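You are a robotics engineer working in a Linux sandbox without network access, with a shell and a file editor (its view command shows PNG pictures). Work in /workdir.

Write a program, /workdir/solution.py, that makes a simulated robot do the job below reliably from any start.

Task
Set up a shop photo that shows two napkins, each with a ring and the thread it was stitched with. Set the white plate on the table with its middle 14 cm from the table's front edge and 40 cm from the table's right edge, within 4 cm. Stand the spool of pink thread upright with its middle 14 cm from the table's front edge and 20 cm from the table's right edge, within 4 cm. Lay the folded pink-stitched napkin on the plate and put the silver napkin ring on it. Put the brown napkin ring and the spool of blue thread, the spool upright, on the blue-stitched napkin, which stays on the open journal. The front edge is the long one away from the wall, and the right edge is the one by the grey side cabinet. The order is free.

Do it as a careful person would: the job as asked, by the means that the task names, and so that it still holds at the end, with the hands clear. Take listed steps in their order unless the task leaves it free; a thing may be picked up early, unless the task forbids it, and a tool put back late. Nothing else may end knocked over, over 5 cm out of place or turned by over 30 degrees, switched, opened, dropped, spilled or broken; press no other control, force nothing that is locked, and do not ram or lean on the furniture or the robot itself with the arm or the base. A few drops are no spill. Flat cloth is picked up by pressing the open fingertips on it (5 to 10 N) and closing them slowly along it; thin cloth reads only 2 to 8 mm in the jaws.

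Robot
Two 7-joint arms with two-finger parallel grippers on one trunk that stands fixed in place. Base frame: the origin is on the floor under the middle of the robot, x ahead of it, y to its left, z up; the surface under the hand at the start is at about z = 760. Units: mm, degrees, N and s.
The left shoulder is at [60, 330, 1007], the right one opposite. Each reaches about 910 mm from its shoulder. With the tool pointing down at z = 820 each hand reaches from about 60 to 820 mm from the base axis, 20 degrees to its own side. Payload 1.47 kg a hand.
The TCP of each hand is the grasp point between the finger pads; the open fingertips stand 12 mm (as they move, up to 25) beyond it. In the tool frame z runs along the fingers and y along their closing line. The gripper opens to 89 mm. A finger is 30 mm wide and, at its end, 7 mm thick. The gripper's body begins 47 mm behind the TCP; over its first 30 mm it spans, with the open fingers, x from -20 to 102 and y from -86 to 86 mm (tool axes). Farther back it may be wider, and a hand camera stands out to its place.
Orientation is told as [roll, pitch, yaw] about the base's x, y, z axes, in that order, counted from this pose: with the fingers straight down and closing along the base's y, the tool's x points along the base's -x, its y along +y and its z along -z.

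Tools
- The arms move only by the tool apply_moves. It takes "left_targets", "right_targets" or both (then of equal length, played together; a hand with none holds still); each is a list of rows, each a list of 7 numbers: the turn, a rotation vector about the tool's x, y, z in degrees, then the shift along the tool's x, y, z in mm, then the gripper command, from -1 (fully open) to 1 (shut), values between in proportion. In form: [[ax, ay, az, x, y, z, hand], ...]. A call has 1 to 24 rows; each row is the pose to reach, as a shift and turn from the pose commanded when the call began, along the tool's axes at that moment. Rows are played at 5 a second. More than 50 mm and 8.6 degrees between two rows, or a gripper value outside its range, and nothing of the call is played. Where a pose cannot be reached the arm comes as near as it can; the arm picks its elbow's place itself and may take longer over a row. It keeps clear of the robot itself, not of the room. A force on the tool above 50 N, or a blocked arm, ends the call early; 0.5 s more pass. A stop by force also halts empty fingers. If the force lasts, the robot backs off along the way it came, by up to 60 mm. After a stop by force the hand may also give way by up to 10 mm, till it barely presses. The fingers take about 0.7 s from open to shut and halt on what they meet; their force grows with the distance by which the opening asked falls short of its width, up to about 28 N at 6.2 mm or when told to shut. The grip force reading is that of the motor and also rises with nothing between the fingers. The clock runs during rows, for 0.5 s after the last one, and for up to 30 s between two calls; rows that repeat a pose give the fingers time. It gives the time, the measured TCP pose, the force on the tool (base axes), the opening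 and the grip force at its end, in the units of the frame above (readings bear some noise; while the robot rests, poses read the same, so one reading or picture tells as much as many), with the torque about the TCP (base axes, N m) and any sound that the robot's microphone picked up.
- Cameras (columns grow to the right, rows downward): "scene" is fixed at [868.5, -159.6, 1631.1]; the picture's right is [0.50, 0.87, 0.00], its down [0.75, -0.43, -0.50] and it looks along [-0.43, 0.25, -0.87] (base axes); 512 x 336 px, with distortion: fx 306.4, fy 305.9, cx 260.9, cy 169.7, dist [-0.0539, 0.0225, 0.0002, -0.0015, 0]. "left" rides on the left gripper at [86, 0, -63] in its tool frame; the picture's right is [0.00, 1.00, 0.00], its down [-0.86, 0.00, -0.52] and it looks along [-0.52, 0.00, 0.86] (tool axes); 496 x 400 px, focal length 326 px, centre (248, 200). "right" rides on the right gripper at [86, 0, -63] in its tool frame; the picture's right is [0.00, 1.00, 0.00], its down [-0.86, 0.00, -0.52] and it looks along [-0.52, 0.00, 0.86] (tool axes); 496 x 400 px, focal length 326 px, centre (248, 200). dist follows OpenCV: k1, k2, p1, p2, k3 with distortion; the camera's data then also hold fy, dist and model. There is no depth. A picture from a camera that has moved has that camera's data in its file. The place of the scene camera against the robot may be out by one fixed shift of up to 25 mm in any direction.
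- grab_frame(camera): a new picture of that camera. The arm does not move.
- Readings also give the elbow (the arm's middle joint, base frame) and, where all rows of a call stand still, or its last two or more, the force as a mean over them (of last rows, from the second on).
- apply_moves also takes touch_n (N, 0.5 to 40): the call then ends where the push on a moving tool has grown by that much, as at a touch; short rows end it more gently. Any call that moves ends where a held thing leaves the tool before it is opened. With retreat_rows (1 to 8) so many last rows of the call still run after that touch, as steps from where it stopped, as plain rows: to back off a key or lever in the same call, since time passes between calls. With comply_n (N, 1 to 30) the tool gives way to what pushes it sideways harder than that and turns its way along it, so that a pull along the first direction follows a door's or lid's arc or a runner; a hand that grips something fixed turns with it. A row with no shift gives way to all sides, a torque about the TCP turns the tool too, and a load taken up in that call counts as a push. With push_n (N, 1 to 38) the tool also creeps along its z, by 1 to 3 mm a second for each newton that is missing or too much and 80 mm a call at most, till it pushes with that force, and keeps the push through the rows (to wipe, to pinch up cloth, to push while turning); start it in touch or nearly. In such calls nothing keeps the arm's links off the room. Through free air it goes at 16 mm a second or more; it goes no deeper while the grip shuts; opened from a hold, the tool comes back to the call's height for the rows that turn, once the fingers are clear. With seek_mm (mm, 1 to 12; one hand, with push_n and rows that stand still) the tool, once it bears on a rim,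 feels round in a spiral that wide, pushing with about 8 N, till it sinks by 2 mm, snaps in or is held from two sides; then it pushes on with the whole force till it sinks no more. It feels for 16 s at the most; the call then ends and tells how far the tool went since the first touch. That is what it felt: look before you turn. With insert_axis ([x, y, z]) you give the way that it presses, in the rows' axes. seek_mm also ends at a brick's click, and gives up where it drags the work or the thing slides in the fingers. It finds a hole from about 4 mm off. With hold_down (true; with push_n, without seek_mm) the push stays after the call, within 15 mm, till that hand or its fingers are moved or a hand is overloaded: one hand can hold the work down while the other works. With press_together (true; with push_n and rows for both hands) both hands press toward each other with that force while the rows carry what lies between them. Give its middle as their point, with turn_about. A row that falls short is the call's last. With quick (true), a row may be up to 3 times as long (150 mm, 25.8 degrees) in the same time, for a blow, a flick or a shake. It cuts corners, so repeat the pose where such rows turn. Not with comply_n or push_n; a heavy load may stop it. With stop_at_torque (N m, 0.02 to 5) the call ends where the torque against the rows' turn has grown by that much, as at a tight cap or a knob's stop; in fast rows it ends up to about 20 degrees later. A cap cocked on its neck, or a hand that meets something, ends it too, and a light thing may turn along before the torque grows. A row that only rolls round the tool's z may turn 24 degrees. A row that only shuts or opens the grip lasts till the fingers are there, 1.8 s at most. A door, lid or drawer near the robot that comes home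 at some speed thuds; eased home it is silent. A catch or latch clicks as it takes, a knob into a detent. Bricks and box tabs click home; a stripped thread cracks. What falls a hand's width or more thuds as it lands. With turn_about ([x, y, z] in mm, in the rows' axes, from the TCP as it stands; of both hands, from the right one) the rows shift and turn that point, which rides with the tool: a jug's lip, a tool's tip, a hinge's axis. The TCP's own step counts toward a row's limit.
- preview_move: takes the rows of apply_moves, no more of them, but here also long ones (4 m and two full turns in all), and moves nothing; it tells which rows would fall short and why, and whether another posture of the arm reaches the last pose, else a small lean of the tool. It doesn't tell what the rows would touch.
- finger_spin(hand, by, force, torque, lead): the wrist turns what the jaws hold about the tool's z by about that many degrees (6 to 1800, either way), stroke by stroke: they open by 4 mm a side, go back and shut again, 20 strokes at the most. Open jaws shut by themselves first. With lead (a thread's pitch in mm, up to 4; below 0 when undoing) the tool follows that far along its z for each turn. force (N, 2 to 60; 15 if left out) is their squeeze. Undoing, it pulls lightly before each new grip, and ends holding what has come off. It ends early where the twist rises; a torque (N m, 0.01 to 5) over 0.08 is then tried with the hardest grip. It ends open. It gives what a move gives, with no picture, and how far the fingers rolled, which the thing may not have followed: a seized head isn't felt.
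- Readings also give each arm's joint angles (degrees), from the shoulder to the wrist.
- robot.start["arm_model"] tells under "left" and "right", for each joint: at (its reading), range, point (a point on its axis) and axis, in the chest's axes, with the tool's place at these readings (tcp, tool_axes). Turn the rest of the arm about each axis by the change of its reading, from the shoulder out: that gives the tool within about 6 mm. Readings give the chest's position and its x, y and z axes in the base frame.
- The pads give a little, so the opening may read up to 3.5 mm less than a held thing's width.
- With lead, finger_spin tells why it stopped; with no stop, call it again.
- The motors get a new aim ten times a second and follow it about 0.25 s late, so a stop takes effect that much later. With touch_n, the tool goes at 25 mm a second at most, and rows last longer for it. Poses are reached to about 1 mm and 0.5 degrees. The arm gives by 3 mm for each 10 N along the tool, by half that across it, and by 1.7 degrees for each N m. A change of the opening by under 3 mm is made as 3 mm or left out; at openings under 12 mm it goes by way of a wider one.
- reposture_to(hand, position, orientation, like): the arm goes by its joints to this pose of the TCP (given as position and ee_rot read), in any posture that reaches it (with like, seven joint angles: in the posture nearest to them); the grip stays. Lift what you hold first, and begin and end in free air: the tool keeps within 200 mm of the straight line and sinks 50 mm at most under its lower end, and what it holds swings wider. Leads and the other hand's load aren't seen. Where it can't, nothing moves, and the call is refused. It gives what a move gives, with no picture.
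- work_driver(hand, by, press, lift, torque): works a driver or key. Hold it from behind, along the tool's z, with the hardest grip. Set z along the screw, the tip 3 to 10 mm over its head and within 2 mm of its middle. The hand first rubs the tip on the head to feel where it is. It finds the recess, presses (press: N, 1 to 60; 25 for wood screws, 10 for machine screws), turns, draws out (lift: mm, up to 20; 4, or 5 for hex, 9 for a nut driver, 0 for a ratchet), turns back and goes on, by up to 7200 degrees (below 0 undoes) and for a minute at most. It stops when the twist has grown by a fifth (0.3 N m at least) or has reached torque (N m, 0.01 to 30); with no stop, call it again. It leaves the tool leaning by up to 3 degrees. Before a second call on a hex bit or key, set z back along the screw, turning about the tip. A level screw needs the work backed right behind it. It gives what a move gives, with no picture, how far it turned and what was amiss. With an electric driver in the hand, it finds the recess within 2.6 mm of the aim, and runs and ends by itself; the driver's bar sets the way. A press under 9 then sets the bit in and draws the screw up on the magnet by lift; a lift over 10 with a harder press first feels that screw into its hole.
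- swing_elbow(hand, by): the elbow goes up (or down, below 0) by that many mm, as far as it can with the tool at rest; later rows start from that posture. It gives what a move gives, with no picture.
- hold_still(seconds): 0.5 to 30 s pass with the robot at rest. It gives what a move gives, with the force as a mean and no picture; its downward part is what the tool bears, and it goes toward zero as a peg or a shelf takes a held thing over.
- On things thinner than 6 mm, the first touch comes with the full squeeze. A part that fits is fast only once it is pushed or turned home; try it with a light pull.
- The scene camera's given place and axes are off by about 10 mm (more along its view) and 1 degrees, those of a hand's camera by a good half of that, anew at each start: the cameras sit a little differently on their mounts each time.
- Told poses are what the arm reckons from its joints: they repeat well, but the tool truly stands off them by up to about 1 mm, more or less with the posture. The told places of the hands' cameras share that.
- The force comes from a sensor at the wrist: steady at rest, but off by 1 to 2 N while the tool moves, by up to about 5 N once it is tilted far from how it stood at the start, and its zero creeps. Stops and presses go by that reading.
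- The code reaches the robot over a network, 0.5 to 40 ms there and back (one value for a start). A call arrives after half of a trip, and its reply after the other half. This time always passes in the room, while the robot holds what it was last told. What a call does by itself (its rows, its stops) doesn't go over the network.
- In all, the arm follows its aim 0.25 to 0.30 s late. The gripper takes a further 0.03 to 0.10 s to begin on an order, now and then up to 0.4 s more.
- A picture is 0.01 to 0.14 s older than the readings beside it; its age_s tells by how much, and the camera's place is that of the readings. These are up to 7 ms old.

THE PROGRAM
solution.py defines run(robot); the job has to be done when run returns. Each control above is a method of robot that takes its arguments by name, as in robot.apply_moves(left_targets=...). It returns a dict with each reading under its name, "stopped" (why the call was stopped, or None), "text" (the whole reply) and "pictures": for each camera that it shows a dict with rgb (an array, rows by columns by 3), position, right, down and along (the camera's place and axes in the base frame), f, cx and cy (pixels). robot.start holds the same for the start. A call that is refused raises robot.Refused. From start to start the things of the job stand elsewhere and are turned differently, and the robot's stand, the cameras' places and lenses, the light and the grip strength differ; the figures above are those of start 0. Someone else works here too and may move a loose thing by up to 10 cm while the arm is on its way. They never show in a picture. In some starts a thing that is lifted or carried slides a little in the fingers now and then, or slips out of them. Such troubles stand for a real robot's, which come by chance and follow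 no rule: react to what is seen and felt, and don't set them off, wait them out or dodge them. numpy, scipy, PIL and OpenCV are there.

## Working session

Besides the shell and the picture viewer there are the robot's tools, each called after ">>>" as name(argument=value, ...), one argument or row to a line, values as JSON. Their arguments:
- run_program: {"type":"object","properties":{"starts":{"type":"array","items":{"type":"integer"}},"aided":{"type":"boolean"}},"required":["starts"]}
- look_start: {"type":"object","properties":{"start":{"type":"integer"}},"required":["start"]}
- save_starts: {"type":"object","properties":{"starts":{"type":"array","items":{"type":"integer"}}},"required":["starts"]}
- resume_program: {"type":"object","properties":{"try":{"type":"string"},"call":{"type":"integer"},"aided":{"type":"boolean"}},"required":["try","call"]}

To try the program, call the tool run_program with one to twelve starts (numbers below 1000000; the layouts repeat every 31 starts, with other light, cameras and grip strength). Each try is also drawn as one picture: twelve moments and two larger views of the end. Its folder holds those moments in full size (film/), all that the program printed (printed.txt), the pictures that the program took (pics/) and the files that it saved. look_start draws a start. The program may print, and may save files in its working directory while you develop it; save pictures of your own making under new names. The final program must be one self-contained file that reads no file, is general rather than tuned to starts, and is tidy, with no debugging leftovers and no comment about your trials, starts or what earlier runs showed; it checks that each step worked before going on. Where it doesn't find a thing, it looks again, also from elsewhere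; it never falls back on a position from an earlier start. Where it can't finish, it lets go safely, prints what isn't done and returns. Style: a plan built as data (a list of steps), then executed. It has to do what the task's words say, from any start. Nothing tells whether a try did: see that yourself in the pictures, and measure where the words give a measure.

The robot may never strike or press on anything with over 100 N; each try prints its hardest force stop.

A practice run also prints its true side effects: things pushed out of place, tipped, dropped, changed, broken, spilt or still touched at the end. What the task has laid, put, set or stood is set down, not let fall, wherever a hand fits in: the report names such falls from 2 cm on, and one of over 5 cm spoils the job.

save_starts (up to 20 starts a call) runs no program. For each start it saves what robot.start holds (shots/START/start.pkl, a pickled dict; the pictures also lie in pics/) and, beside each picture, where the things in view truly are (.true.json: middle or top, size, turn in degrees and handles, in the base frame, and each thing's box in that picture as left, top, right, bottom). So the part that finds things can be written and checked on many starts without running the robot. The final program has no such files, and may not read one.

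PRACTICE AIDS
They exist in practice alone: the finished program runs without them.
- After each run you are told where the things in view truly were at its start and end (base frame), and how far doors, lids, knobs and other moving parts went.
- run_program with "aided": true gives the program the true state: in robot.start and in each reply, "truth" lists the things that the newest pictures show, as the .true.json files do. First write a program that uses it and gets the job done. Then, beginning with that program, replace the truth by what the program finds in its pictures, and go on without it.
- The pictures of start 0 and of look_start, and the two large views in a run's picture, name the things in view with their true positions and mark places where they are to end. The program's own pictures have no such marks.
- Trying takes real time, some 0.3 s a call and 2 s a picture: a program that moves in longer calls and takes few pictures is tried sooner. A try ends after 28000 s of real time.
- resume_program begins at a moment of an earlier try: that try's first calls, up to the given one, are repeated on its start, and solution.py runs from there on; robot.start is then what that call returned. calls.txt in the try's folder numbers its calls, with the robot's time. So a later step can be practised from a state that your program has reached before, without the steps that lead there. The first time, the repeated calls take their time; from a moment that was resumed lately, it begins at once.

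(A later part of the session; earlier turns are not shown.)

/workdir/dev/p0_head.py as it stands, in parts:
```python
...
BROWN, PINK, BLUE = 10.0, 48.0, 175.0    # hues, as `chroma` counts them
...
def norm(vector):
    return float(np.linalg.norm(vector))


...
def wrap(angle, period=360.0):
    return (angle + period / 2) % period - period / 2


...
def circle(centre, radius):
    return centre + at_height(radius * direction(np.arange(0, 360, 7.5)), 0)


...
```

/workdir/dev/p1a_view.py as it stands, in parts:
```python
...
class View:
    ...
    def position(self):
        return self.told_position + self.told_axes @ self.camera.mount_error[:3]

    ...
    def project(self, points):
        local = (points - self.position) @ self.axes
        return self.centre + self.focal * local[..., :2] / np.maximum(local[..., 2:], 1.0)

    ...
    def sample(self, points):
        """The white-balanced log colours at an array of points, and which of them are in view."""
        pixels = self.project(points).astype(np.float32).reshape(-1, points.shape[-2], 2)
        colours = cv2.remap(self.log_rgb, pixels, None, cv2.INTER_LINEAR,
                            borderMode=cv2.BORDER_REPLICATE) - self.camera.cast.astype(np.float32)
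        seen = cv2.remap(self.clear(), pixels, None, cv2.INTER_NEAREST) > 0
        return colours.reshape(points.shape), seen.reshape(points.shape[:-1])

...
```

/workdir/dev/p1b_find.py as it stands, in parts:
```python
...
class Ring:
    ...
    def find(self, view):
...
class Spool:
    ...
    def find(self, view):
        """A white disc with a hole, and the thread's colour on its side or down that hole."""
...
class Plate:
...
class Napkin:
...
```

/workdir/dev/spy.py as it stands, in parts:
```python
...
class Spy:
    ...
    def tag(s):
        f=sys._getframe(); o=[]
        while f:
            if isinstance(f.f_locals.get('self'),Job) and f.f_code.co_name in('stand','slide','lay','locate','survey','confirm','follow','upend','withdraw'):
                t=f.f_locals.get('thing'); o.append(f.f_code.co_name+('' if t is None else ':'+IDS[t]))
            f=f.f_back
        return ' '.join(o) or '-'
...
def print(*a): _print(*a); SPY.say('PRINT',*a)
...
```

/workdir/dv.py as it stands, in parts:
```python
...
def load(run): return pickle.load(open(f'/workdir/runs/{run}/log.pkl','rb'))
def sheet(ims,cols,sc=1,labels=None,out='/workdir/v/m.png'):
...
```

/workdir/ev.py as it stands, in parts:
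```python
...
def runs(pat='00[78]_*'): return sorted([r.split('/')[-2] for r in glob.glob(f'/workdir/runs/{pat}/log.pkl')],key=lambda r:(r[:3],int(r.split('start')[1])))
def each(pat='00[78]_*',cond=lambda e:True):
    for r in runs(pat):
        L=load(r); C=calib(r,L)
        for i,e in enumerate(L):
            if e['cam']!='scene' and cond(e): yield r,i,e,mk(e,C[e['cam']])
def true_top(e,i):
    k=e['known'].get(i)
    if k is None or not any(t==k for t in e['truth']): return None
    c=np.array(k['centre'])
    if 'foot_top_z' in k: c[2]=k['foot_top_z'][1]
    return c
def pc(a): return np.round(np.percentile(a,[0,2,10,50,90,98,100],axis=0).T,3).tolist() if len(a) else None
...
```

```bash
cd /workdir && cat dev/p3_job.py
```

```text
# ---------------------------------------------------------------- where things belong

@dataclass(frozen=True)
class OnTable:
    from_front: float
    from_right: float
    host, tolerance = None, 18.0

    def spot(self, job):
        return at_height(job.table.point(self.from_front, self.from_right), TABLE_Z)

    def __str__(self):
        return f"{self.from_front} mm from the front edge and {self.from_right} mm from the right one"


@dataclass(frozen=True)
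class On:
    host: Plate | Napkin
    aside: float = 0.0    # from a napkin's middle, to the left of its stitched corner
    tolerance: float = 25.0

    def spot(self, job):
        host = job.known[self.host]
        return host.foot + at_height(self.aside * direction(host.heading + 90), self.host.surface)

    def __str__(self):
        return f"on {self.host.name}"


@dataclass(frozen=True)
class Step:
    skill: Callable
    thing: Ring | Spool | Plate | Napkin
    place: OnTable | On

    def __str__(self):
        return f"{self.thing.name} {self.place}"


# ---------------------------------------------------------------- the work

class Job:
    """Both arms, what they have seen, and the skills that the steps of a plan call on."""

    SURVEY = {    # first looks: x and y aimed at, the camera's distance, the tool's lean and swing
        "left": [(400, 400, 430, 25, 0), (700, 30, 380, 35, 0), (560, -30, 280, 25, 45),
                 (580, -60, 260, 5, 0), (620, -70, 280, 25, -40), (620, -100, 240, 48, 0)],
        "right": [(640, -60, 380, 31, 0), (560, -100, 260, 25, 50), (600, -40, 260, 5, 0),
                  (660, -100, 280, 25, -50), (620, -30, 230, 48, 0), (360, -110, 430, 22, -20)],
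    }

    def __init__(self, robot, things):
        self.robot, self.things = robot, things
        self.arms = [Arm(robot, "left"), Arm(robot, "right")]
        self.at_work = None    # the arm that is over the table
        self.table = None
        self.known = {}        # the latest sighting of each thing
        self.failed = []       # (thing, tool axes) of approaches that met something

    def use(self, arm):
        for other in self.arms:
            if other is not arm:
                other.park()
        self.at_work = arm

    def choose(self, options):
        """The arm and route of the cheapest (cost, arm, route) option that is in reach, or None."""
        options = [option for option in options if all(option[1].reaches(*p) for p in option[2])]
        for _, arm, route in sorted(options, key=lambda option: option[0])[:12]:
            self.use(arm)
            if arm.can_follow(route):
                return arm, route
        return None

    # ---- looking

    def survey(self):
        """Look the table over, to learn how the cameras sit, where the edges run and what is where."""
        views = {arm: [] for arm in self.arms}
        for arm in self.arms:
            arm.unfold()
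        for shift in ([0, 0, TABLE_Z], [60, -80, TABLE_Z], [-60, 80, TABLE_Z]):
            for arm in self.arms:
                for x, y, *stance in self.SURVEY[arm.side]:
                    pose = arm.viewpoint(np.add([x, y, 0], shift), *stance)
                    if self.choose([(0, arm, [pose])]):
                        arm.travel(*pose)
                        views[arm].append(arm.picture())
            agreeing = [arm.camera.calibrate(views[arm]) for arm in self.arms]
            self.table = Table.find(sum(views.values(), []))
            if self.table and min(agreeing) > 100:
                break
        if not self.table:
            raise Setback("the table's edges were not found")
        for view in sum(views.values(), []):
            self.note(view, self.things)

    def note(self, view, things):
        """Note those of the things that the view shows at a new place."""
        for thing in things:
            seen, before = self.find(thing, view), self.known.get(thing)
            if seen and not (before and norm(seen.xy - before.xy) < 20):
                self.known[thing] = seen

    def find(self, thing, view):
        seen = thing.find(view)
        return seen if seen and min(self.table.distances(seen.xy)) > 0 else None

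    def look(self, arm, thing):
        """Look for a thing from where the hand is."""
        view = arm.picture()
        self.note(view, [other for other in self.things if other != thing])
        seen = self.find(thing, view)
        if seen:
            self.known[thing] = seen
        return seen

    def look_down(self, thing, aim, distance, slant=0):
        """Look for a thing from above a point, with the arm that does so most easily."""
        target, slant = aim + [0, 0, thing.height], max(slant, thing.slant)
        choice = self.choose([(abs(abs(lean - CAMERA_LEAN) - slant) + 12 * (arm is not self.at_work),
                               arm, [arm.viewpoint(target, distance, lean)])
                              for arm in self.arms for lean in (0, 12, 22, CAMERA_LEAN, 40, 48, 60)])
        if not choice:
            return None
        arm, (pose,) = choice
        arm.travel(*pose, FULL_OPENING)
        return self.look(arm, thing)

    def locate(self, thing):
        """Sight a thing afresh from close above: where it was last, round there, or anywhere."""
        close, looks = 190 + 0.7 * thing.width, []
        if thing in self.known:
            last = self.known[thing].foot
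            looks += [(last, close), (last, 350), (last, close, 28)]
            looks += [(last + at_height(110 * direction(angle), 0), 280) for angle in (0, 90, 180, 270)]
        looks += [(at_height(self.table.point(from_front, from_right), TABLE_Z), 330)
                  for from_right in (100, 320, 540, 760) for from_front in (110, 330, 550)]
        for count, look in enumerate(looks):
            seen = self.look_down(thing, *look)
            if seen and (count > 0 or norm(seen.xy - look[0][:2]) > 40):
                seen = self.look_down(thing, seen.foot, close) or seen
            if seen:
                return seen
        self.known.pop(thing, None)
        raise Lost(f"{thing.name} was not found")

    def confirm(self, arm, thing, leeway):
        """Check, with the hand about to take hold, that a thing is where it was and at rest."""
        for allowed in (leeway, 4):
            before, seen = self.known[thing], self.look(arm, thing)
            if not seen:
                self.failed.append((thing, arm.axes))
            if not seen or norm(seen.xy - before.xy) > allowed:
                raise Setback(f"{thing.name} is not seen where it was")
        return seen

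    # ---- rings and spools

    def others(self, thing, kinds=(Ring, Spool)):
        return [(other, seen) for other, seen in self.known.items()
                if other != thing and isinstance(other, kinds)]

    def hold(self, arm, thing, foot, lean):
        """(Cost, [pose above, pose]) of the best way to hold a thing that stands at `foot`."""
        cos, sin = direction(lean)
        grip = foot + [0, 0, thing.height / 4 + 9 * cos + 15 * sin]
        options = [(np.inf, [])]
        for swing in (0, 15, -15, 30, -30, 45, -45, 60, -60, 80, -80):
            heading = arm.outward(foot) + swing
            axes, (ahead, across) = attitude(heading, lean), direction([heading, heading + 90])
            position = grip - (fingertip_length(thing.width) - 9) * axes[:, 2]
            route = [(position - HOVER / cos * axes[:, 2], axes), (position, axes)]
            cost = abs(swing) / 2 + 60 * sum(
                failed == thing and norm(tried - axes) < 0.6 for failed, tried in self.failed)
            for (other, seen), side in product(self.others(thing, (Ring, Spool, Plate)), (1, -1)):
                if norm(seen.xy - foot[:2]) > other.width / 2:
                    finger = foot[:2] + side * (thing.width / 2 + JAW_PLAY + 4) * across
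                    room = distance_to_segment(
                        seen.xy, finger + 14 * ahead, finger - (12 + 35 * sin / cos) * ahead)
                    cost += 8 * max(0, other.width / 2 + 13 - room)
            if all(arm.reaches(*pose) for pose in route):
                options.append((cost, route))
        return min(options, key=lambda option: option[0])

    def plan_carry(self, thing, spot):
        """An arm and its poses at both ends; the farther the thing is, the more the tool leans."""
        foot, options = self.known[thing].foot, []
        for arm, lean in product(self.arms, (0, 10, 20, 28, 36, 44, 52)):
            (cost_1, take), (cost_2, put) = (self.hold(arm, thing, end, lean) for end in (foot, spot))
            best_lean = np.interp(self.table.distances(foot)[0], [400, 560], [28, 44])
            reach = max(norm((end - arm.shoulder)[:2]) for end in (foot, spot))
            if take and put:
                options.append((cost_1 + cost_2 + abs(lean - best_lean) + reach / 20, arm, take + put))
        return self.choose(options)

    def free_place(self, thing, near, is_needed=lambda xy: False):
        """A place on the bare front strip of the table with room for the fingers all round."""
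        places = []
        for place in (OnTable(*at) for at in product(range(60, 230, 20), range(60, 800, 20))):
            xy = place.spot(self)[:2]
            if not is_needed(xy) and all(norm(xy - seen.xy) > 0.7 * other.width + 55
                                         for other, seen in self.others(thing, object)):
                places.append((norm(xy - near), place))
        if not places:
            raise Setback(f"there is no free place for {thing.name}")
        return min(places, key=lambda option: option[0])[1]

    def make_room(self, thing, is_needed):
        """Set aside the rings and spools that stand where room is needed; tell if there were any."""
        in_the_way = [other for other, seen in self.others(thing) if is_needed(seen.xy)]
        for other in in_the_way:
            seen = self.locate(other)
            if is_needed(seen.xy):
                self.stand(other, self.free_place(other, seen.xy, is_needed))
        return bool(in_the_way)

    def stand(self, thing, place):
        """Pick up a ring or a spool and stand it at its place."""
        spot = place.spot(self)
        for other, seen in self.others(thing, Plate):
            if not place.host and norm(seen.xy - spot[:2]) < (other.width + thing.width) / 2 + 10:
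                raise Setback(f"{other.name} is in the way")
        self.make_room(thing, lambda xy: norm(xy - spot[:2]) < thing.width / 2 + 28)
        choice = self.plan_carry(thing, spot)
        if not choice:    # no arm reaches both ends: hand it over by way of the table
            place = self.free_place(thing, near=[self.table.point(220, 0)[0], 0])
            spot = place.spot(self)
            choice = self.plan_carry(thing, spot)
        if not choice:
            raise Setback(f"{thing.name} is out of reach")
        arm, (above, (position, axes), above_spot, at_spot) = choice
        planned = self.known[thing]
        arm.travel(*above, thing.width + 2 * JAW_PLAY)
        shift = self.confirm(arm, thing, leeway=10).foot - planned.foot
        arm.go(above[0] + shift, axes)
        if arm.line(position + shift, axes, step=5, touch_n=3):
            self.failed.append((thing, axes))
            arm.go(above[0] + shift, axes, step=15)
            raise Setback(f"the fingers met something beside {thing.name}")
        arm.set_opening(thing.width - 4, rows=3)
        arm.set_opening(0)
        grip_height = position[2] - planned.foot[2]
        try:
            if abs(arm.width - thing.width) > 5:
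                self.failed.append((thing, axes))
                raise Setback(f"the fingers missed {thing.name}")
            z = grip_height + self.carrying_height(thing, spot)
            arm.go(arm.position + axes[:, 2] * (z - arm.position[2]) / axes[2, 2], axes, step=10)
            arm.go(at_height(at_spot[0], z), at_spot[1], step=14)
            spot = self.follow(arm, place, spot)
            arm.lower_until_borne(spot[2] + grip_height)
        except Setback:
            if arm.width > thing.width / 2:
                arm.lower_until_borne(TABLE_Z + 25 + grip_height)
            raise
        finally:
            self.known[thing] = Sighting(at_height(arm.position + 15 * arm.axes[:, 2], spot[2]))
            arm.opening = max(arm.width - 4, 0)
            arm.set_opening(arm.width + 14, rows=3)
            arm.go(arm.position - HOVER * arm.axes[:, 2], step=12)

    def carrying_height(self, thing, spot):
        """The lowest height for a carried thing's foot that clears what is on the way."""
        start = self.known[thing].foot
        tops = [seen.foot[2] + other.height for other, seen in self.others(thing)
                if distance_to_segment(seen.xy, start[:2], spot[:2]) < (thing.width + other.width) / 2 + 22]
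        return max(TABLE_Z + CLUTTER_HEIGHT, start[2] + 5, spot[2] + 5, *tops) + 12

    def follow(self, arm, place, spot):
        """With the load held over its place, look at that again; go after it if it has moved."""
        if place.host:
            self.note(arm.picture(), [place.host])
            shift = at_height(place.spot(self) - spot, 0)
            if norm(shift) > 10:
                if not arm.reaches(arm.position + shift, arm.axes):
                    raise Setback(f"{place.host.name} has moved out of reach")
                arm.go(arm.position + shift, step=14)
        return place.spot(self)

    # ---- the plate

    def slide(self, plate, place):
        """Push the plate to its place by its rim, cradled between the two fingers."""
        seen, spot, radius = self.known[plate], place.spot(self), plate.width / 2
        way = (spot - seen.foot) / norm(spot - seen.foot)
        rim = np.array([0, 0, plate.height + 11])
        start, end = seen.foot - (radius + 18) * way + rim, spot - (radius + 8.5) * way + rim

        def is_needed(xy):
            swept = distance_to_segment(xy, seen.xy + 15 * way[:2], spot[:2]) < radius + 33
            return norm(xy - seen.xy) > radius and (swept or norm(xy - start[:2]) < 72)

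        if self.make_room(plate, is_needed):
            return
        above, options = start + [0, 0, HOVER + 20], []
        for arm, lean, turn in product(self.arms, (0, 10), (0, 180)):
            heading = bearing(way) + turn
            swing = max(abs(wrap(heading - arm.outward(point))) for point in (start, end))
            route = [(point, attitude(heading, lean)) for point in (above, start, end)]
            options.append((swing + 3 * lean, arm, route))
        choice = self.choose(options)
        if not choice:
            raise Setback(f"{plate.name} is out of reach")
        arm, ((_, axes), _, _) = choice
        arm.travel(above, axes, 60)
        self.confirm(arm, plate, leeway=15)
        arm.go(start, axes, step=5, touch_n=3)
        arm.go(end, axes, step=5, touch_n=10)
        arm.go(end - 6 * way, axes)

    # ---- the napkin

    def lay(self, napkin, place):
        """Pinch the napkin up by its middle and spread it out again at its place."""
        seen, spot = self.known[napkin], place.spot(self)
        if self.make_room(napkin, lambda xy: distance_to_segment(xy, seen.xy, spot[:2]) < 105):
            return
        options = []
        for arm, turn in product(self.arms, (0, 180)):
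            heading = seen.heading + turn
            route = [(point + [0, 0, z], attitude(heading, 0))
                     for point in (seen.foot, spot) for z in (NAPKIN_LIFT, 10)]
            options.append((abs(wrap(heading - arm.outward(seen.foot))), arm, route))
        choice = self.choose(options)
        if not choice:
            raise Setback(f"{napkin.name} is out of reach")
        arm, ((above, axes), _, (above_spot, _), _) = choice
        arm.travel(above - [0, 0, 25], axes, FULL_OPENING)
        seen = self.confirm(arm, napkin, leeway=15)
        arm.go(seen.foot + [0, 0, 55], axes)
        try:
            if not arm.line(seen.foot, axes, step=4, touch_n=2):
                raise Setback(f"the fingers did not touch {napkin.name}")
            arm.set_opening(FULL_OPENING, rows=3, push_n=7)
            arm.set_opening(0, rows=18, push_n=7)
            arm.go(at_height(seen.foot, above[2]), axes, step=12)
            if not 1.5 < arm.width < 12:
                raise Setback(f"the fingers missed {napkin.name}")
            arm.go(above_spot, axes, step=14)
            spot = self.follow(arm, place, spot)
        finally:
            self.known[napkin] = Sighting(at_height(arm.position, seen.foot[2]))
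            if 1.5 < arm.width < 40:
                arm.line(at_height(arm.position, TABLE_Z + 20), axes, step=5, touch_n=3)
                arm.set_opening(0, rows=3, push_n=5)
                arm.set_opening(FULL_OPENING, rows=18, push_n=5)
            arm.rise()

    # ---- carrying out a plan

    def is_done(self, step):
        if step.place.host:
            self.locate(step.place.host)
        seen = self.locate(step.thing)
        return norm(seen.xy - step.place.spot(self)[:2]) < step.place.tolerance

    def see_to(self, step):
        """Work at a step until it is seen to be done; return (done, whether it took any work)."""
        for attempt in range(ATTEMPTS + 1):
            try:
                if self.is_done(step):
                    return True, attempt > 0
                if attempt < ATTEMPTS:
                    step.skill(self, step.thing, step.place)
            except (Setback, self.robot.Refused) as trouble:
                print(f"Setback with {step.thing.name}: {trouble}")
                self.withdraw()
                if isinstance(trouble, Lost):
                    break
        return False, True

    def withdraw(self):
        """Lift both hands clear, and bring an arm that is stuck back into its working posture."""
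        for arm in self.arms:
            with suppress(Setback, self.robot.Refused):
                arm.rise()
            if arm.stuck:
                with suppress(self.robot.Refused):
                    arm.unfold()

    def carry_out(self, plan):
        """Go through the plan until a whole round finds nothing to do; return the steps not done."""
        for _ in range(ROUNDS):
            undone, worked = [], False
            for step in plan:
                ready = all(earlier.thing != step.place.host for earlier in undone)
                done, took_work = self.see_to(step) if ready else (False, False)
                worked |= took_work
                if not done:
                    undone.append(step)
            if not worked:
                break
        return undone


# ---------------------------------------------------------------- the plan

PLATE = Plate("the white plate")
PINK_NAPKIN = Napkin("the pink-stitched napkin", PINK, level=3)
BLUE_NAPKIN = Napkin("the blue-stitched napkin", BLUE, level=23)
SILVER_RING, BROWN_RING = Ring("the silver ring", None), Ring("the brown ring", BROWN)
PINK_SPOOL, BLUE_SPOOL = Spool("the pink spool", PINK), Spool("the blue spool", BLUE)
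THINGS = [PLATE, PINK_NAPKIN, BLUE_NAPKIN, SILVER_RING, BROWN_RING, PINK_SPOOL, BLUE_SPOOL]

PLAN = [
    Step(Job.stand, BROWN_RING, On(BLUE_NAPKIN, aside=28, tolerance=17)),
    Step(Job.slide, PLATE, OnTable(from_front=140, from_right=400)),
    Step(Job.lay, PINK_NAPKIN, On(PLATE)),
    Step(Job.stand, SILVER_RING, On(PINK_NAPKIN)),
    Step(Job.stand, PINK_SPOOL, OnTable(from_front=140, from_right=200)),
    Step(Job.stand, BLUE_SPOOL, On(BLUE_NAPKIN, aside=-36, tolerance=17)),
]


def run(robot):
    job, undone = Job(robot, THINGS), PLAN
    try:
        job.survey()
        undone = job.carry_out(PLAN)
    except (Setback, robot.Refused) as trouble:
        print(f"Stopped: {trouble}")
    job.withdraw()
    for arm in job.arms:
        with suppress(Setback, robot.Refused):
            arm.park()
    for step in undone:
        print(f"Not done: {step}")
    if not undone:
        print("Everything is in its place.")
```

```bash
cd /workdir && cat dev/spy.py dev/x4.py; cat lg.sh fe.py ev.py show.py
```

```text
# ======== DEV HARNESS ========
import pickle, sys, traceback
class Spy:
    def __init__(s,robot):
        s.r=robot; s.start=robot.start; s.Refused=robot.Refused; s.log=[]; s.last=robot.start; s.f=open('log.txt','w'); s.known={}; s.see(robot.start.get('truth',[])); s.hook=None
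    @property
    def tag(s):
        f=sys._getframe(); o=[]
        while f:
            if isinstance(f.f_locals.get('self'),Job) and f.f_code.co_name in('stand','slide','lay','locate','survey','confirm','follow','upend','withdraw'):
                t=f.f_locals.get('thing'); o.append(f.f_code.co_name+('' if t is None else ':'+IDS[t]))
            f=f.f_back
        return ' '.join(o) or '-'
    def see(s,T):
        for name,ids in (('napkin ring',('brown','silver')),('thread spool',('pink','blue')),('white plate',('plate',)),('pink stitched napkin',('pnap',)),('blue stitched napkin',('bnap',))):
            L=[t for t in T if t['name']==name]
            if not L: continue
            if len(L)<len(ids):
                ids=[min(ids,key=lambda i:norm(np.subtract(s.known[i]['centre'],L[0]['centre']))*(0.1 if 'stand:'+i in s.tag or 'locate:'+i in s.tag else 1) if i in s.known else 150)]
            for i,t in zip(ids,L):
                if i in s.known and (norm(np.subtract(s.known[i]['centre'],t['centre']))>2 or abs(t.get('tilt',0)-s.known[i].get('tilt',0))>1): s.say('   TRUE',i,s.known[i]['centre'],'->',t['centre'],t.get('tilt'),t.get('top_z'),t.get('lies_open'))
                s.known[i]=t
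    def say(s,*a): _print(*a,file=s.f,flush=True)
    def grab_frame(s,camera):
        r=s.r.grab_frame(camera=camera); s.say('pic',len(s.log),camera,s.tag); s.see(r.get('truth',[]))
        s.log.append(dict(cam=camera,tag=s.tag,pic=r['pictures'][camera],truth=r.get('truth',[]),known=dict(s.known),read={k:v for k,v in s.last.items() if k.startswith(camera)})); return r
    def apply_moves(s,**k):
        r=s.last=s.r.apply_moves(**k); h='left' if 'left_targets' in k else 'right'
        s.say(r['clock'],s.tag,h,r[h+'_position'],'F',r[h+'_ft_force'],'w',r[h+'_gripper_width'],r[h+'_grip_force'],(r['stopped'] or '')[:80],[l for l in r['text'].split('\n') if 'sound' in l or 'heard' in l] or ''); return r
    def preview_move(s,**k):
        r=s.r.preview_move(**k)
        if 'every row is in reach' not in r['text']: s.say('PREVIEW',s.tag,r['text'][:200].replace('\n',' '))
        return r
    def reposture_to(s,**k):
        s.last=s.r.reposture_to(**k); s.say('reposture',k['hand']); return s.last
    def hold_still(s,**k):
        s.last=s.r.hold_still(**k); return s.last
IDS={PLATE:'plate',PINK_NAPKIN:'pnap',BLUE_NAPKIN:'bnap',SILVER_RING:'silver',BROWN_RING:'brown',PINK_SPOOL:'pink',BLUE_SPOOL:'blue'}
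_run,_print,_find,_cal=run,print,Job.find,Camera.calibrate
def print(*a): _print(*a); SPY.say('PRINT',*a)
def find(self,thing,view):
    seen=_find(self,thing,view); k=SPY.known.get(IDS[thing])
    if seen is not None:
        err=norm(seen.xy-k['centre'][:2]) if k else 0
        if err>6 or sys._getframe(1).f_code.co_name=='look': SPY.say('   saw',IDS[thing],seen.foot.round(1),round(seen.heading),'lying' if getattr(seen,'lying',0) else '','err %.1f'%err,'WRONG' if err>15 else '')
    elif sys._getframe(1).f_code.co_name=='look': SPY.say('   MISS',IDS[thing])
    return seen
def cal(self,views):
    n=_cal(self,views); SPY.say('CAL',len(views),n,self.mount_error.round(1)); return n
Job.find,Camera.calibrate=find,cal
def run(robot):
    global SPY
    SPY=Spy(robot)
    try: _run(SPY)
    except Exception: print('EXC',traceback.format_exc()[-700:])
    _print('clock',SPY.last['clock'],'pics',len(SPY.log))
    pickle.dump(SPY.log,open('log.pkl','wb'))
def run(robot):
    global SPY
    S=SPY=Spy(robot)
    try: trial(S)
    except Exception: print('EXC',traceback.format_exc()[-200:])
    pickle.dump(S.log,open('log.pkl','wb'))
def trial(S):
    L=Arm(S,'left'); R=Arm(S,'right'); R.unfold(); L.unfold(); R.park()
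    C=lambda i:np.array(S.known[i]['centre'])
    def state():
        L.picture(); n=S.known['pnap']; c=np.array(n['own_corners']); o=C('pnap')-goal
        return f"off {o[0]:.0f},{o[1]:.0f} spread {max(norm(a-b) for a in c for b in c):.0f} top {n['top_z']:.0f} {n['lies_open']}"
    goal=C('plate'); c=C('pnap'); A=attitude(-90,0); d=np.array([1.,0,0]); p=c-13*d; op=89; g=goal-5*d
    L.travel(at_height(p,820),A,op); L.line(at_height(p,760),A,step=4,touch_n=2); L.set_opening(op,3,push_n=7); L.set_opening(0,int(op/5),push_n=7)
    L.go(at_height(p,875),A,step=8); L.go(at_height(g+36*d,875),A,step=14); L.picture(); hang=(np.array(S.known['pnap']['own_corners'])-L.position)[:,[0,2]].round().astype(int).tolist()
    L.line(g+36*d+[0,0,90],A,step=5); L.line(g+[0,0,48],A,step=4)
    L.line(at_height(L.position,775),A,step=4,touch_n=3); L.set_opening(0,3,push_n=5); L.set_opening(op,int(op/5),push_n=5); L.rise(830); a=state()
    L.go(at_height(goal,815),A,45); L.line(at_height(L.position,775),A,step=5,touch_n=2); L.set_opening(45,2,push_n=5); L.set_opening(op,9,push_n=5); L.rise(850); print(hang,a,'|',state()); L.park()
    def st():
        a=C('pnap'); R.picture(); o=(C('pnap')-a)[:2].astype(int); return f"{o[0]},{o[1]}" if o.any() else '-'
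    name='silver'
    res={}
    for mode in (772.5,770.5)*9:
        lean,low=10,14
        cos,sin=direction(lean); A=attitude(R.outward(C(name)),lean)
        for _ in range(4):
            foot=C(name)-[0,0,14]; P=foot+[0,0,low+9*cos+15*sin]-(fingertip_length(46)-9)*A[:,2]
            R.travel(P-50*A[:,2],A,66)
            if not res: S.hold_still(seconds=1); R.picture()
            if norm(C(name)-[0,0,14]-foot)<2: break
        R.line(P,A,step=8); R.set_opening(42,3); R.set_opening(0); g=P[2]-foot[2]
        R.go(at_height(P,790+g),A,step=10); A=attitude(R.outward(goal),lean); R.go(at_height(P+goal-foot,790+g),A,step=14)
        R.line(at_height(R.position,mode+g),A,step=2.5,touch_n=1.5); f=R.upward_force
        z=R.position[2]-g; R.opening=42; R.set_opening(60,3); R.go(R.position-50*R.axes[:,2],step=12)
        res.setdefault(mode,[]).append(f"{st()} z{z:.1f} t{S.known[name]['tilt']} e{norm((C(name)-goal)[:2]):.0f}")
    for k in res: print(k,' | '.join(res[k]))
#!/bin/bash
# compact log: lg.sh run [egrep pattern]
grep -v "^[0-9.]* \(locate\|survey\)" /workdir/runs/$1/log.txt | grep -E "${2:-pic|saw|MISS|TRUE|CAL|PRINT|PREVIEW|stopped}" | cut -c1-150 | sed 's/\.0\([],]\)/\1/g; s/ None//g; s/the force on the tool changed.*/touch/' | awk '/^pic/{printf "\n%s",$0;next}/^   /{printf " |%s",$0;next}{printf "\n%s",$0}' | grep -v "^pic [0-9]* [a-z]* survey$" | tr -s ' ' | cut -c1-230
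"""evaluate all finders on logged pictures: python fe.py pattern [ids]"""
from ev import *
import ev
from multiprocessing import Pool
from collections import defaultdict
cv2.setNumThreads(1)
TH=dict(brown=Ring('b',BROWN),silver=Ring('s',None),pink=Spool('p',PINK),blue=Spool('b',BLUE),plate=Plate('p'),pnap=Napkin('p',PINK,3),bnap=Napkin('b',BLUE,23))
ids=sys.argv[2].split(',') if len(sys.argv)>2 else list(TH)
def job(r):
    out=[]
    for r,i,e,v in each(r,cond=lambda e:e['tag'].split()[0] not in ('down','shut','set','push')):
        for k in ids:
            ev.DBG=None; t=time.time(); s=TH[k].find(v); q=e['known'].get(k); c=np.array(q['centre']) if q else np.zeros(3)
            top=c.copy(); top[2]=q['foot_top_z'][1] if q and 'foot_top_z' in q else c[2]
            vis=v.sample(circle(top,TH[k].width/2))[1].mean()
            out.append((k,r,i,e['tag'],vis,norm((top-v.position)[:2])/(v.position[2]-top[2]),None if s is None else norm(s.xy-c[:2]),s,ev.DBG,time.time()-t))
    return out
with Pool(2) as p: R=sum(p.map(job,runs(sys.argv[1])),[])
for k in ids:
    X=[x for x in R if x[0]==k and not (x[3].split()[0] in('lift','over') and x[3].split()[1]==k) and not (x[3].split()[0] in ('lift','over','follow') and k not in('bnap','pnap','plate')) and x[3]!=('follow lay' if k=='pnap' else '')]
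    full=[x for x in X if x[4]>.95 and x[5]<.9]
    print('==',k,'full',len(full),'missed',sum(x[6] is None for x in full),'err',pc([x[6] for x in full if x[6] is not None]),'all err',pc([x[6] for x in X if x[6] is not None]),'t %.2f'%np.mean([x[9] for x in X]))
    for x in [x for x in full if x[6] is None][:8]: print('   miss',x[1:4],round(x[5],2))
    for x in sorted([x for x in X if x[6] is not None and x[6]>7],key=lambda x:-x[6])[:12]: print('   off',x[1:4],'vis %.2f obl %.2f err %.0f'%x[4:7],x[7].foot.round(),np.array(x[8]) if x[8] else '')
    if any(x[8] for x in full): print('   dbg',pc([x[8] for x in full if x[8]]), pc([x[7].heading%360 for x in full if x[7]]))
import sys,os,time
from dv import *
src=''.join(open(f).read() for f in sorted(glob.glob('/workdir/dev/p[01]*.py')))
exec(src)
def fingers_of(p,A,w):
    tip=fingertip_length(w)
    sh=np.array([(x,w/2+y,z) for x in (-15,15) for z,t in ((tip,7),(tip-35,14),(-47,30)) for y in (0,t)])
    return [p+(sh*[1,s,1])@A.T for s in (1,-1)]
def mk(e,cam):
    c=e['cam']; r=e['read']; A=Rotation.from_euler('xyz',r[c+'_ee_rot'],degrees=True).as_matrix()@POINTING_DOWN
    return View(e['pic'],cam,fingers_of(np.array(r[c+'_position']),A,r[c+'_gripper_width']))
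def calib(run,L):
    f=f'/workdir/runs/{run}/cal2.pkl'
    if not os.path.exists(f):
        out={}
        for c in ('left','right'):
            cam=Camera(); n=cam.calibrate([mk(e,cam) for e in L if e['cam']==c and e['tag'] in ('calib','survey','bnap')]); out[c]=(cam.mount_error,cam.cast,n)
        pickle.dump(out,open(f,'wb'))
    out={}
    for c,(m,w,n) in pickle.load(open(f,'rb')).items():
        out[c]=Camera(); out[c].mount_error=m; out[c].cast=w; out[c].n=n; out[c].white=np.median([mk(e,out[c]).white for e in L if e['cam']==c][:6])
    return out
def runs(pat='00[78]_*'): return sorted([r.split('/')[-2] for r in glob.glob(f'/workdir/runs/{pat}/log.pkl')],key=lambda r:(r[:3],int(r.split('start')[1])))
def each(pat='00[78]_*',cond=lambda e:True):
    for r in runs(pat):
        L=load(r); C=calib(r,L)
        for i,e in enumerate(L):
            if e['cam']!='scene' and cond(e): yield r,i,e,mk(e,C[e['cam']])
def true_top(e,i):
    k=e['known'].get(i)
    if k is None or not any(t==k for t in e['truth']): return None
    c=np.array(k['centre'])
    if 'foot_top_z' in k: c[2]=k['foot_top_z'][1]
    return c
def pc(a): return np.round(np.percentile(a,[0,2,10,50,90,98,100],axis=0).T,3).tolist() if len(a) else None
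np.set_printoptions(precision=2,suppress=True,linewidth=200)
import sys
from dv import *
a=[x.split(':') for x in sys.argv[3:]]
sheet([load(r)[int(i)]['pic']['rgb'] for r,i in a],int(sys.argv[1]),float(sys.argv[2]),[':'.join(x) for x in a])
```

View /workdir/start0/pics/000_scene.png

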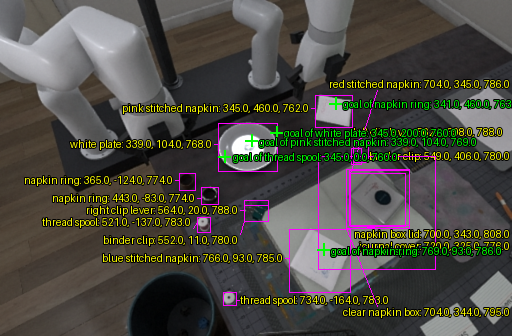

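```bash
cd /workdir && ls runs old shots | head -120; ls runs/013_start16; cat dv.py; nproc; cat start0/pics/000_scene.true.json 2>/dev/null | head -50
```

```text
old:
003_start1
004_start0
005_start0
006_start1
009_start8
012_start0
012_start5
014_start14
014_start15
015_start14
015_start15
016_start14
016_start15
017_start14
017_start15
018_start14
019_start18
020_start18
020_start19
021_start14
021_start15
021_start20
022_start15
022_start21
023_start15
023_start21

runs:
007_start0
007_start1
007_start2
007_start3
008_start10
008_start11
008_start12
008_start13
008_start4
008_start5
008_start6
008_start7
008_start8
008_start9
010_start4
010_start7
011_start4
011_start7
011_start9
013_start14
013_start15
013_start16
013_start17
013_start18
013_start19

shots:
0
1
10
11
12
13
14
15
16
17
18
19
2
20
21
22
23
24
25
26
27
28
29
3
30
4
5
6
7
8
9
cal2.pkl
calls.txt
film
film.png
log.pkl
log.txt
pics
printed.txt
solution.py
import pickle,cv2,numpy as np,glob
def load(run): return pickle.load(open(f'/workdir/runs/{run}/log.pkl','rb'))
def sheet(ims,cols,sc=1,labels=None,out='/workdir/v/m.png'):
    o=[]
    for k,a in enumerate(ims):
        if a.ndim==2: a=np.dstack([a]*3)
        if a.dtype!=np.uint8: a=np.clip(a,0,255).astype(np.uint8)
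        a=cv2.resize(np.ascontiguousarray(a[...,::-1]),None,fx=sc,fy=sc,interpolation=cv2.INTER_AREA if sc<1 else cv2.INTER_CUBIC)
        if labels: cv2.putText(a,str(labels[k]),(3,12),0,0.4,(0,255,255),1)
        o.append(a)
    H=max(i.shape[0] for i in o); W=max(i.shape[1] for i in o)
    o=[cv2.copyMakeBorder(i,0,H-i.shape[0],0,W-i.shape[1],0) for i in o]
    while len(o)%cols: o.append(np.zeros_like(o[0]))
    cv2.imwrite(out,np.vstack([np.hstack(o[i:i+cols]) for i in range(0,len(o),cols)]))
2
```

View /workdir/runs/013_start18/film.png

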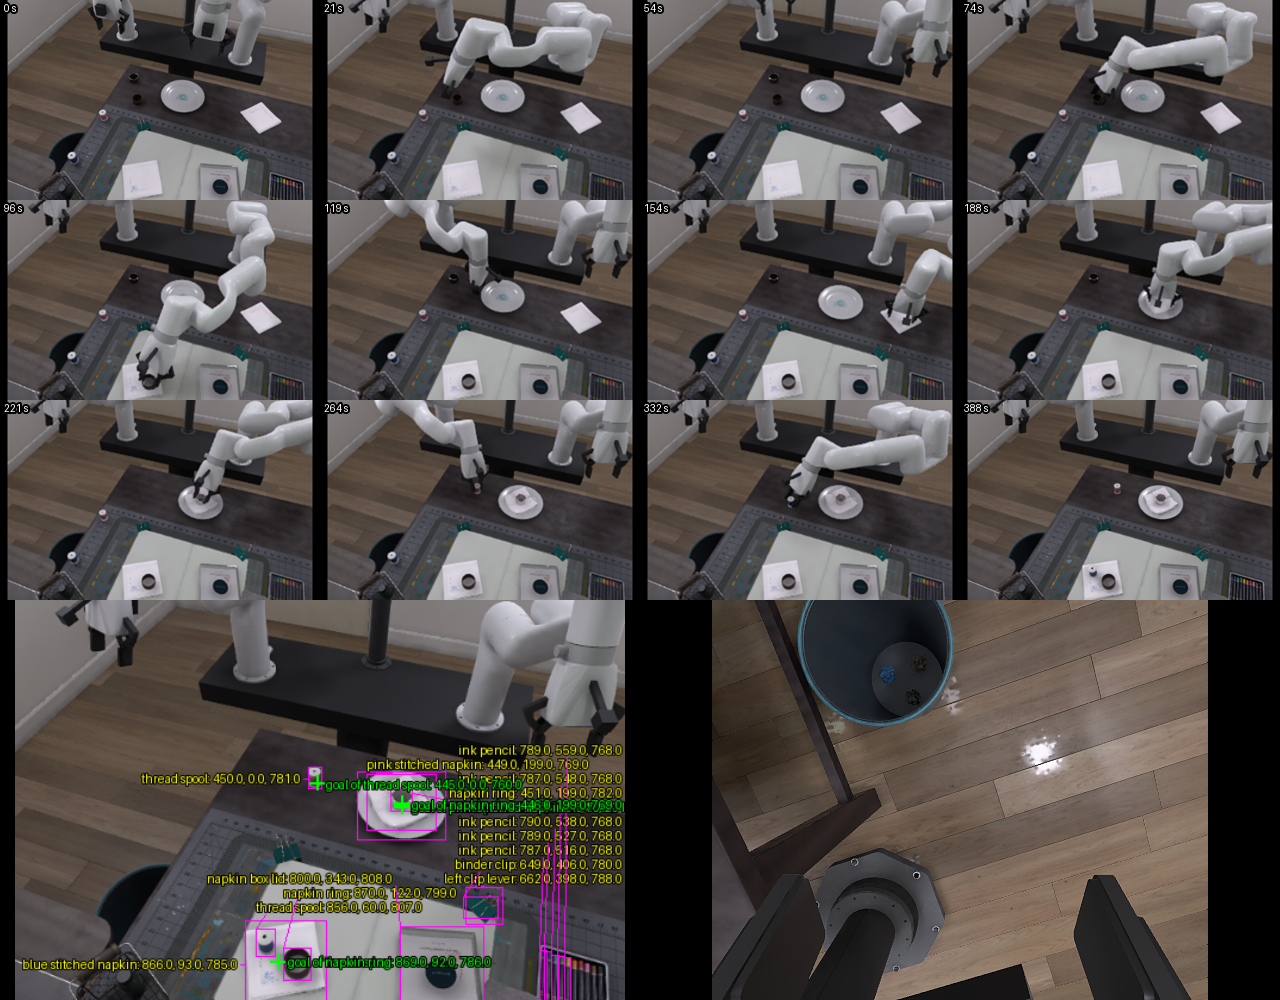

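```bash
cd /workdir && python - <<'E'
import json,glob,numpy as np
# all things in table coordinates for each layout
rows={}
for s in range(31):
    f=glob.glob(f'shots/{s}/**/*scene*.true.json',recursive=True)
    T=json.load(open(f[0]))
    T=T if isinstance(T,list) else T.get('things',T)
    if s==0: 
        for t in T: print({k:v for k,v in t.items() if k not in('box',)})
    break
E
```

```text
{'name': 'white plate', 'centre': [339.0, 104.0, 768.0], 'size': [193.0, 193.0, 17.0], 'yaw': -72.0, 'tilt': 0, 'foot_top_z': [760.0, 777.0]}
{'name': 'table front strip', 'top': [345.0, 580.0, 760.0], 'size': [1440.0, 250.0], 'yaw': -90.0}
{'name': 'thread spool', 'centre': [521.0, -137.0, 783.0], 'size': [28.0, 28.0, 43.0], 'yaw': 76.0, 'tilt': 0, 'foot_top_z': [762.0, 805.0]}
{'name': 'thread spool', 'centre': [734.0, -164.0, 783.0], 'size': [28.0, 28.0, 43.0], 'yaw': -92.0, 'tilt': 0, 'foot_top_z': [762.0, 805.0]}
{'name': 'blue stitched napkin', 'centre': [766.0, 93.0, 785.0], 'corners': [[850.0, 68.0, 783.0], [788.0, 177.0, 786.0], [681.0, 118.0, 783.0], [740.0, 11.0, 783.0]], 'top_z': 789.0, 'own_corners': [[850.0, 68.0, 783.0], [848.0, 74.0, 785.0], [844.0, 71.0, 786.0], [845.0, 69.0, 786.0]], 'lies_open': 0.27}
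{'name': 'napkin ring', 'centre': [365.0, -124.0, 774.0], 'size': [46.0, 46.0, 28.0], 'yaw': 97.0, 'tilt': 0, 'foot_top_z': [760.0, 788.0]}
{'name': 'pink stitched napkin', 'centre': [345.0, 460.0, 762.0], 'corners': [[433.0, 461.0, 762.0], [345.0, 547.0, 761.0], [258.0, 460.0, 761.0], [348.0, 374.0, 765.0]], 'top_z': 766.0, 'own_corners': [[258.0, 460.0, 761.0], [261.0, 455.0, 762.0], [263.0, 458.0, 763.0], [262.0, 461.0, 763.0]], 'lies_open': 0.27}
{'name': 'napkin ring', 'centre': [443.0, -83.0, 774.0], 'size': [46.0, 46.0, 28.0], 'yaw': -32.0, 'tilt': 0, 'foot_top_z': [760.0, 788.0]}
{'name': 'right clip lever', 'centre': [564.0, 20.0, 788.0], 'moves': 'turns', 'axis': [0.62, -0.79, 0.0], 'pivot': [553.0, 12.0, 792.0], 'now': -1.3, 'shut_open': [-29.0, 20.0]}
{'name': 'left clip lever', 'centre': [562.0, 398.0, 788.0], 'moves': 'turns', 'axis': [-0.54, -0.84, 0.0], 'pivot': [551.0, 405.0, 792.0], 'now': -1.4, 'shut_open': [-29.0, 20.0]}
{'name': 'binder clip', 'centre': [552.0, 11.0, 780.0], 'size': [49.0, 65.0, 25.0], 'yaw': -52.0, 'tilt': 1, 'foot_top_z': [767.0, 792.0]}
{'name': 'binder clip', 'centre': [549.0, 406.0, 780.0], 'size': [49.0, 65.0, 25.0], 'yaw': -123.0, 'tilt': 0, 'foot_top_z': [767.0, 792.0]}
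{'name': 'napkin box lid', 'centre': [700.0, 343.0, 808.0], 'handles': [[640.0, 329.0, 805.0]], 'moves': 'turns', 'axis': [-0.24, 0.97, 0.0], 'pivot': [767.0, 360.0, 809.0], 'now': -0.0, 'shut_open': [0.0, 150.0]}
{'name': 'clear napkin box', 'centre': [704.0, 344.0, 795.0], 'size': [127.0, 130.0, 25.0], 'yaw': -76.0, 'tilt': 0, 'foot_top_z': [783.0, 808.0]}
{'name': 'red stitched napkin', 'centre': [704.0, 345.0, 786.0], 'corners': [[779.0, 300.0, 787.0], [750.0, 418.0, 788.0], [630.0, 389.0, 786.0], [661.0, 271.0, 791.0]], 'top_z': 793.0, 'own_corners': [[630.0, 389.0, 786.0], [630.0, 386.0, 786.0], [634.0, 387.0, 788.0], [634.0, 390.0, 788.0]], 'lies_open': 0.27}
{'name': 'journal cover', 'centre': [720.0, 325.0, 776.0], 'handles': [[700.0, 425.0, 776.0]], 'moves': 'turns', 'axis': [1.0, 0.0, 0.0], 'pivot': [700.0, 225.0, 783.0], 'now': -0.0, 'shut_open': [180.0, 0.0]}
```

```bash
cd /workdir && cat > fe.py <<'E'
"""evaluate all finders on logged pictures: python fe.py pattern [ids]"""
from ev import *
import ev
from multiprocessing import Pool
cv2.setNumThreads(1)
TH=dict(brown=Ring('b',BROWN),silver=Ring('s',None),pink=Spool('p',PINK),blue=Spool('b',BLUE),plate=Plate('p'),pnap=Napkin('p',PINK,3),bnap=Napkin('b',BLUE,23))
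ids=sys.argv[2].split(',') if len(sys.argv)>2 else list(TH)
N=int(sys.argv[3]) if len(sys.argv)>3 else 8
def held(tag,k):
    t=tag.split()
    if t[0] in ('lift','over'): return t[1]==k or k not in ('bnap','pnap','plate')
    if t[0].startswith('follow'): return k not in ('bnap','pnap','plate') or (k=='pnap' and 'lay' in tag)
    return False
def job(r):
    out=[]
    for r,i,e,v in each(r,cond=lambda e:e['tag'].split()[0] not in ('down','shut','set','push')):
        for k in ids:
            if held(e['tag'],k): continue
            ev.DBG=None; t=time.time(); s=TH[k].find(v); q=e['known'].get(k); c=np.array(q['centre']) if q else np.zeros(3)
            top=c.copy(); top[2]=q['foot_top_z'][1] if q and 'foot_top_z' in q else c[2]
            vis=v.sample(circle(top,TH[k].width/2))[1].mean()
            out.append((k,r,i,e['tag'],vis,norm((top-v.position)[:2])/(v.position[2]-top[2]),None if s is None else norm(s.xy-c[:2]),s,ev.DBG,time.time()-t,None if s is None or not q or 'foot_top_z' not in q else s.foot[2]-q['foot_top_z'][0],v.position[2]-top[2]))
    return out
with Pool(2) as p: R=sum(p.map(job,runs(sys.argv[1])),[])
for k in ids:
    X=[x for x in R if x[0]==k]
    full=[x for x in X if x[4]>.95 and x[5]<.9]
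    print('==',k,'full',len(full),'missed',sum(x[6] is None for x in full),'wrong',sum((x[6] or 0)>25 for x in X),'err',np.round(pc([x[6] for x in full if x[6] is not None]),1),'t %.2f'%np.mean([x[9] for x in X]))
    z=[x[10] for x in full if x[10] is not None and x[11]<240]
    if z: print('   level err near',pc(z))
    for x in sorted([x for x in full if x[6] is None],key=lambda x:x[5])[:N]: print('   miss',*x[1:4],'obl %.2f h %.0f'%(x[5],x[11]),np.array(x[8]) if x[8] else '')
    for x in sorted([x for x in X if x[6] is not None and x[6]>12],key=lambda x:-x[6])[:N]: print('   off',*x[1:4],'vis %.2f obl %.2f err %.0f'%x[4:7],x[7].foot.round(),np.array(x[8]) if x[8] else '')
    if 'nap' in k:
        H=[(x[1],x[2],round(x[7].heading%360)) for x in full if x[7] and x[6]<25]; m=np.median([h[2] for h in H]); B=[h for h in H if abs(wrap(h[2]-m))>35]; print('   heading',m,len(B),B[:N])
E
time python fe.py '0*' brown,silver; cat t5.py
```

```text
== brown full 378 missed 55 wrong 0 err [0.  0.1 0.4 1.1 2.2 3.4 6.6] t 0.15
   level err near [-25.0, -25.0, -13.0, 0.0, 1.0, 1.0, 2.0]
   miss 011_start4 31 locate:brown obl 0.01 h 219 
   miss 013_start14 18 locate:brown obl 0.03 h 219 
   miss 013_start16 170 locate:brown obl 0.13 h 235 
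   miss 013_start16 168 locate:brown obl 0.15 h 339 
   miss 013_start16 167 locate:brown obl 0.16 h 211 
   miss 013_start16 181 locate:silver obl 0.18 h 323 
   miss 013_start16 58 locate:silver obl 0.18 h 321 
   miss 013_start16 63 locate:silver obl 0.18 h 323 
   off 013_start16 202 locate:pink vis 0.58 obl 1.40 err 21 [906. 190. 776.] 
   off 013_start16 156 locate:pink vis 0.60 obl 1.41 err 21 [906. 189. 776.] 
== silver full 268 missed 1 wrong 51 err [ 0.1  0.3  0.7  1.6  4.6 11.9 21.5] t 0.00
   level err near [-9.0, -8.1, 0.0, 0.0, 7.0, 8.0, 17.0]
   miss 013_start17 11 survey obl 0.41 h 401 
   off 013_start16 45 locate:silver vis 0.00 obl 2.51 err 681 [927. 193. 760.] 
   off 013_start16 168 locate:brown vis 0.00 obl 1.76 err 681 [926. 193. 760.] 
   off 013_start16 64 locate:silver vis 0.00 obl 2.95 err 681 [926. 193. 760.] 
   off 013_start16 145 locate:silver vis 0.00 obl 2.06 err 680 [926. 193. 760.] 
   off 013_start16 167 locate:brown vis 0.00 obl 2.77 err 680 [926. 193. 760.] 
   off 013_start16 210 locate:bnap vis 0.00 obl 2.30 err 680 [926. 192. 760.] 
   off 013_start16 188 locate:silver vis 0.00 obl 2.96 err 680 [926. 193. 760.] 
   off 013_start16 197 locate:silver vis 0.00 obl 2.95 err 680 [926. 193. 760.] 
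from ev import *
from collections import defaultdict
P=defaultdict(list); rad=np.arange(12,30,0.5)
for r,i,e,v in each('0*',cond=lambda e:e['tag'].split()[0].split(':')[0] in ('locate','confirm','hover','look','check','top')):
    for k in ('brown','silver'):
        if k not in e['tag']: continue
        top=true_top(e,k)
        if top is None or v.sample(circle(top,30))[1].mean()<1: continue
        d=v.position[2]-top[2]; ob=norm((v.position-top)[:2])/d
        if d>260: continue
        ch=Map(v,top[2]); near=ch.within(top,40); idx=np.argwhere(near); a,b=idx.min(0),idx.max(0)
        E=ch.edges[a[0]:b[0],a[1]:b[1]]; Q=ch.points[a[0]:b[0],a[1]:b[1],:2]
        def prof(c):
            o=Q-c; R=np.hypot(o[...,0],o[...,1]); S=(E*np.exp(-2j*np.arctan2(o[...,1],o[...,0]))).real
            bi=np.round((R-12)/0.5).astype(int); m=(bi>=0)&(bi<len(rad)); return np.bincount(bi[m],S[m],len(rad))/np.maximum(1,np.bincount(bi[m],minlength=len(rad)))
        p=max((prof(top[:2]+[x,y]) for x in np.arange(-4,4.1,1) for y in np.arange(-4,4.1,1)),key=lambda p:p[14:23].mean())
        P[(k,'cloth' if top[2]>793 else 'table','near' if d<165 else 'far','obl' if ob>.22 else 'top')].append(p)
print(' '*32,' '.join('%4.1f'%x for x in rad[6:28]))
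for k in sorted(P): print('%-28s %3d'%(' '.join(k),len(P[k])),' '.join('%4.0f'%(100*x) for x in np.mean(P[k],0)[6:28]))
real	2m8.872s
user	3m29.275s
sys	0m7.186s
```

```bash
cd /workdir && python - <<'E'
from ev import *
# crops of rings in all logged pictures: cache features for classification work
import pickle
items=[]
for r,i,e,v in each('0*',cond=lambda e:e['tag'].split()[0] not in ('down','shut','set','push','lift','over') and not e['tag'].startswith('follow')):
    for k in ('brown','silver'):
        top=true_top(e,k)
        if top is None or v.sample(circle(top,24))[1].mean()<1: continue
        ob=norm((v.position-top)[:2])/(v.position[2]-top[2])
        if ob>.9: continue
        p=v.project(top); s=v.focal*40/norm(v.position-top)
        M=np.array([[s/40,0,p[0]-s],[0,s/40,p[1]-s]]); c=cv2.warpAffine(v.rgb,M,(80,80),flags=cv2.WARP_INVERSE_MAP|cv2.INTER_CUBIC)
        items.append((k,r,i,top[2]>793,v.position[2]-top[2],c))
pickle.dump(items,open('v/ringcrops.pkl','wb'))
rng=np.random.default_rng(0); ims=[];lab=[]
for k,cloth in (('brown',1),('brown',0),('silver',1),('silver',0)):
    X=[x for x in items if x[0]==k and x[3]==cloth and x[4]<260]
    by={}
    for x in X: by.setdefault(x[1],[]).append(x)
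    S=[v[rng.integers(len(v))] for v in by.values()]; S=(S+[X[j] for j in rng.integers(len(X),size=28)])[:28]
    ims+=[x[5] for x in S]; lab+=[x[1][9:]+':'+str(x[2]) for x in S]
sheet(ims,14,1.15,lab)
E
```

```text
(no output)
```

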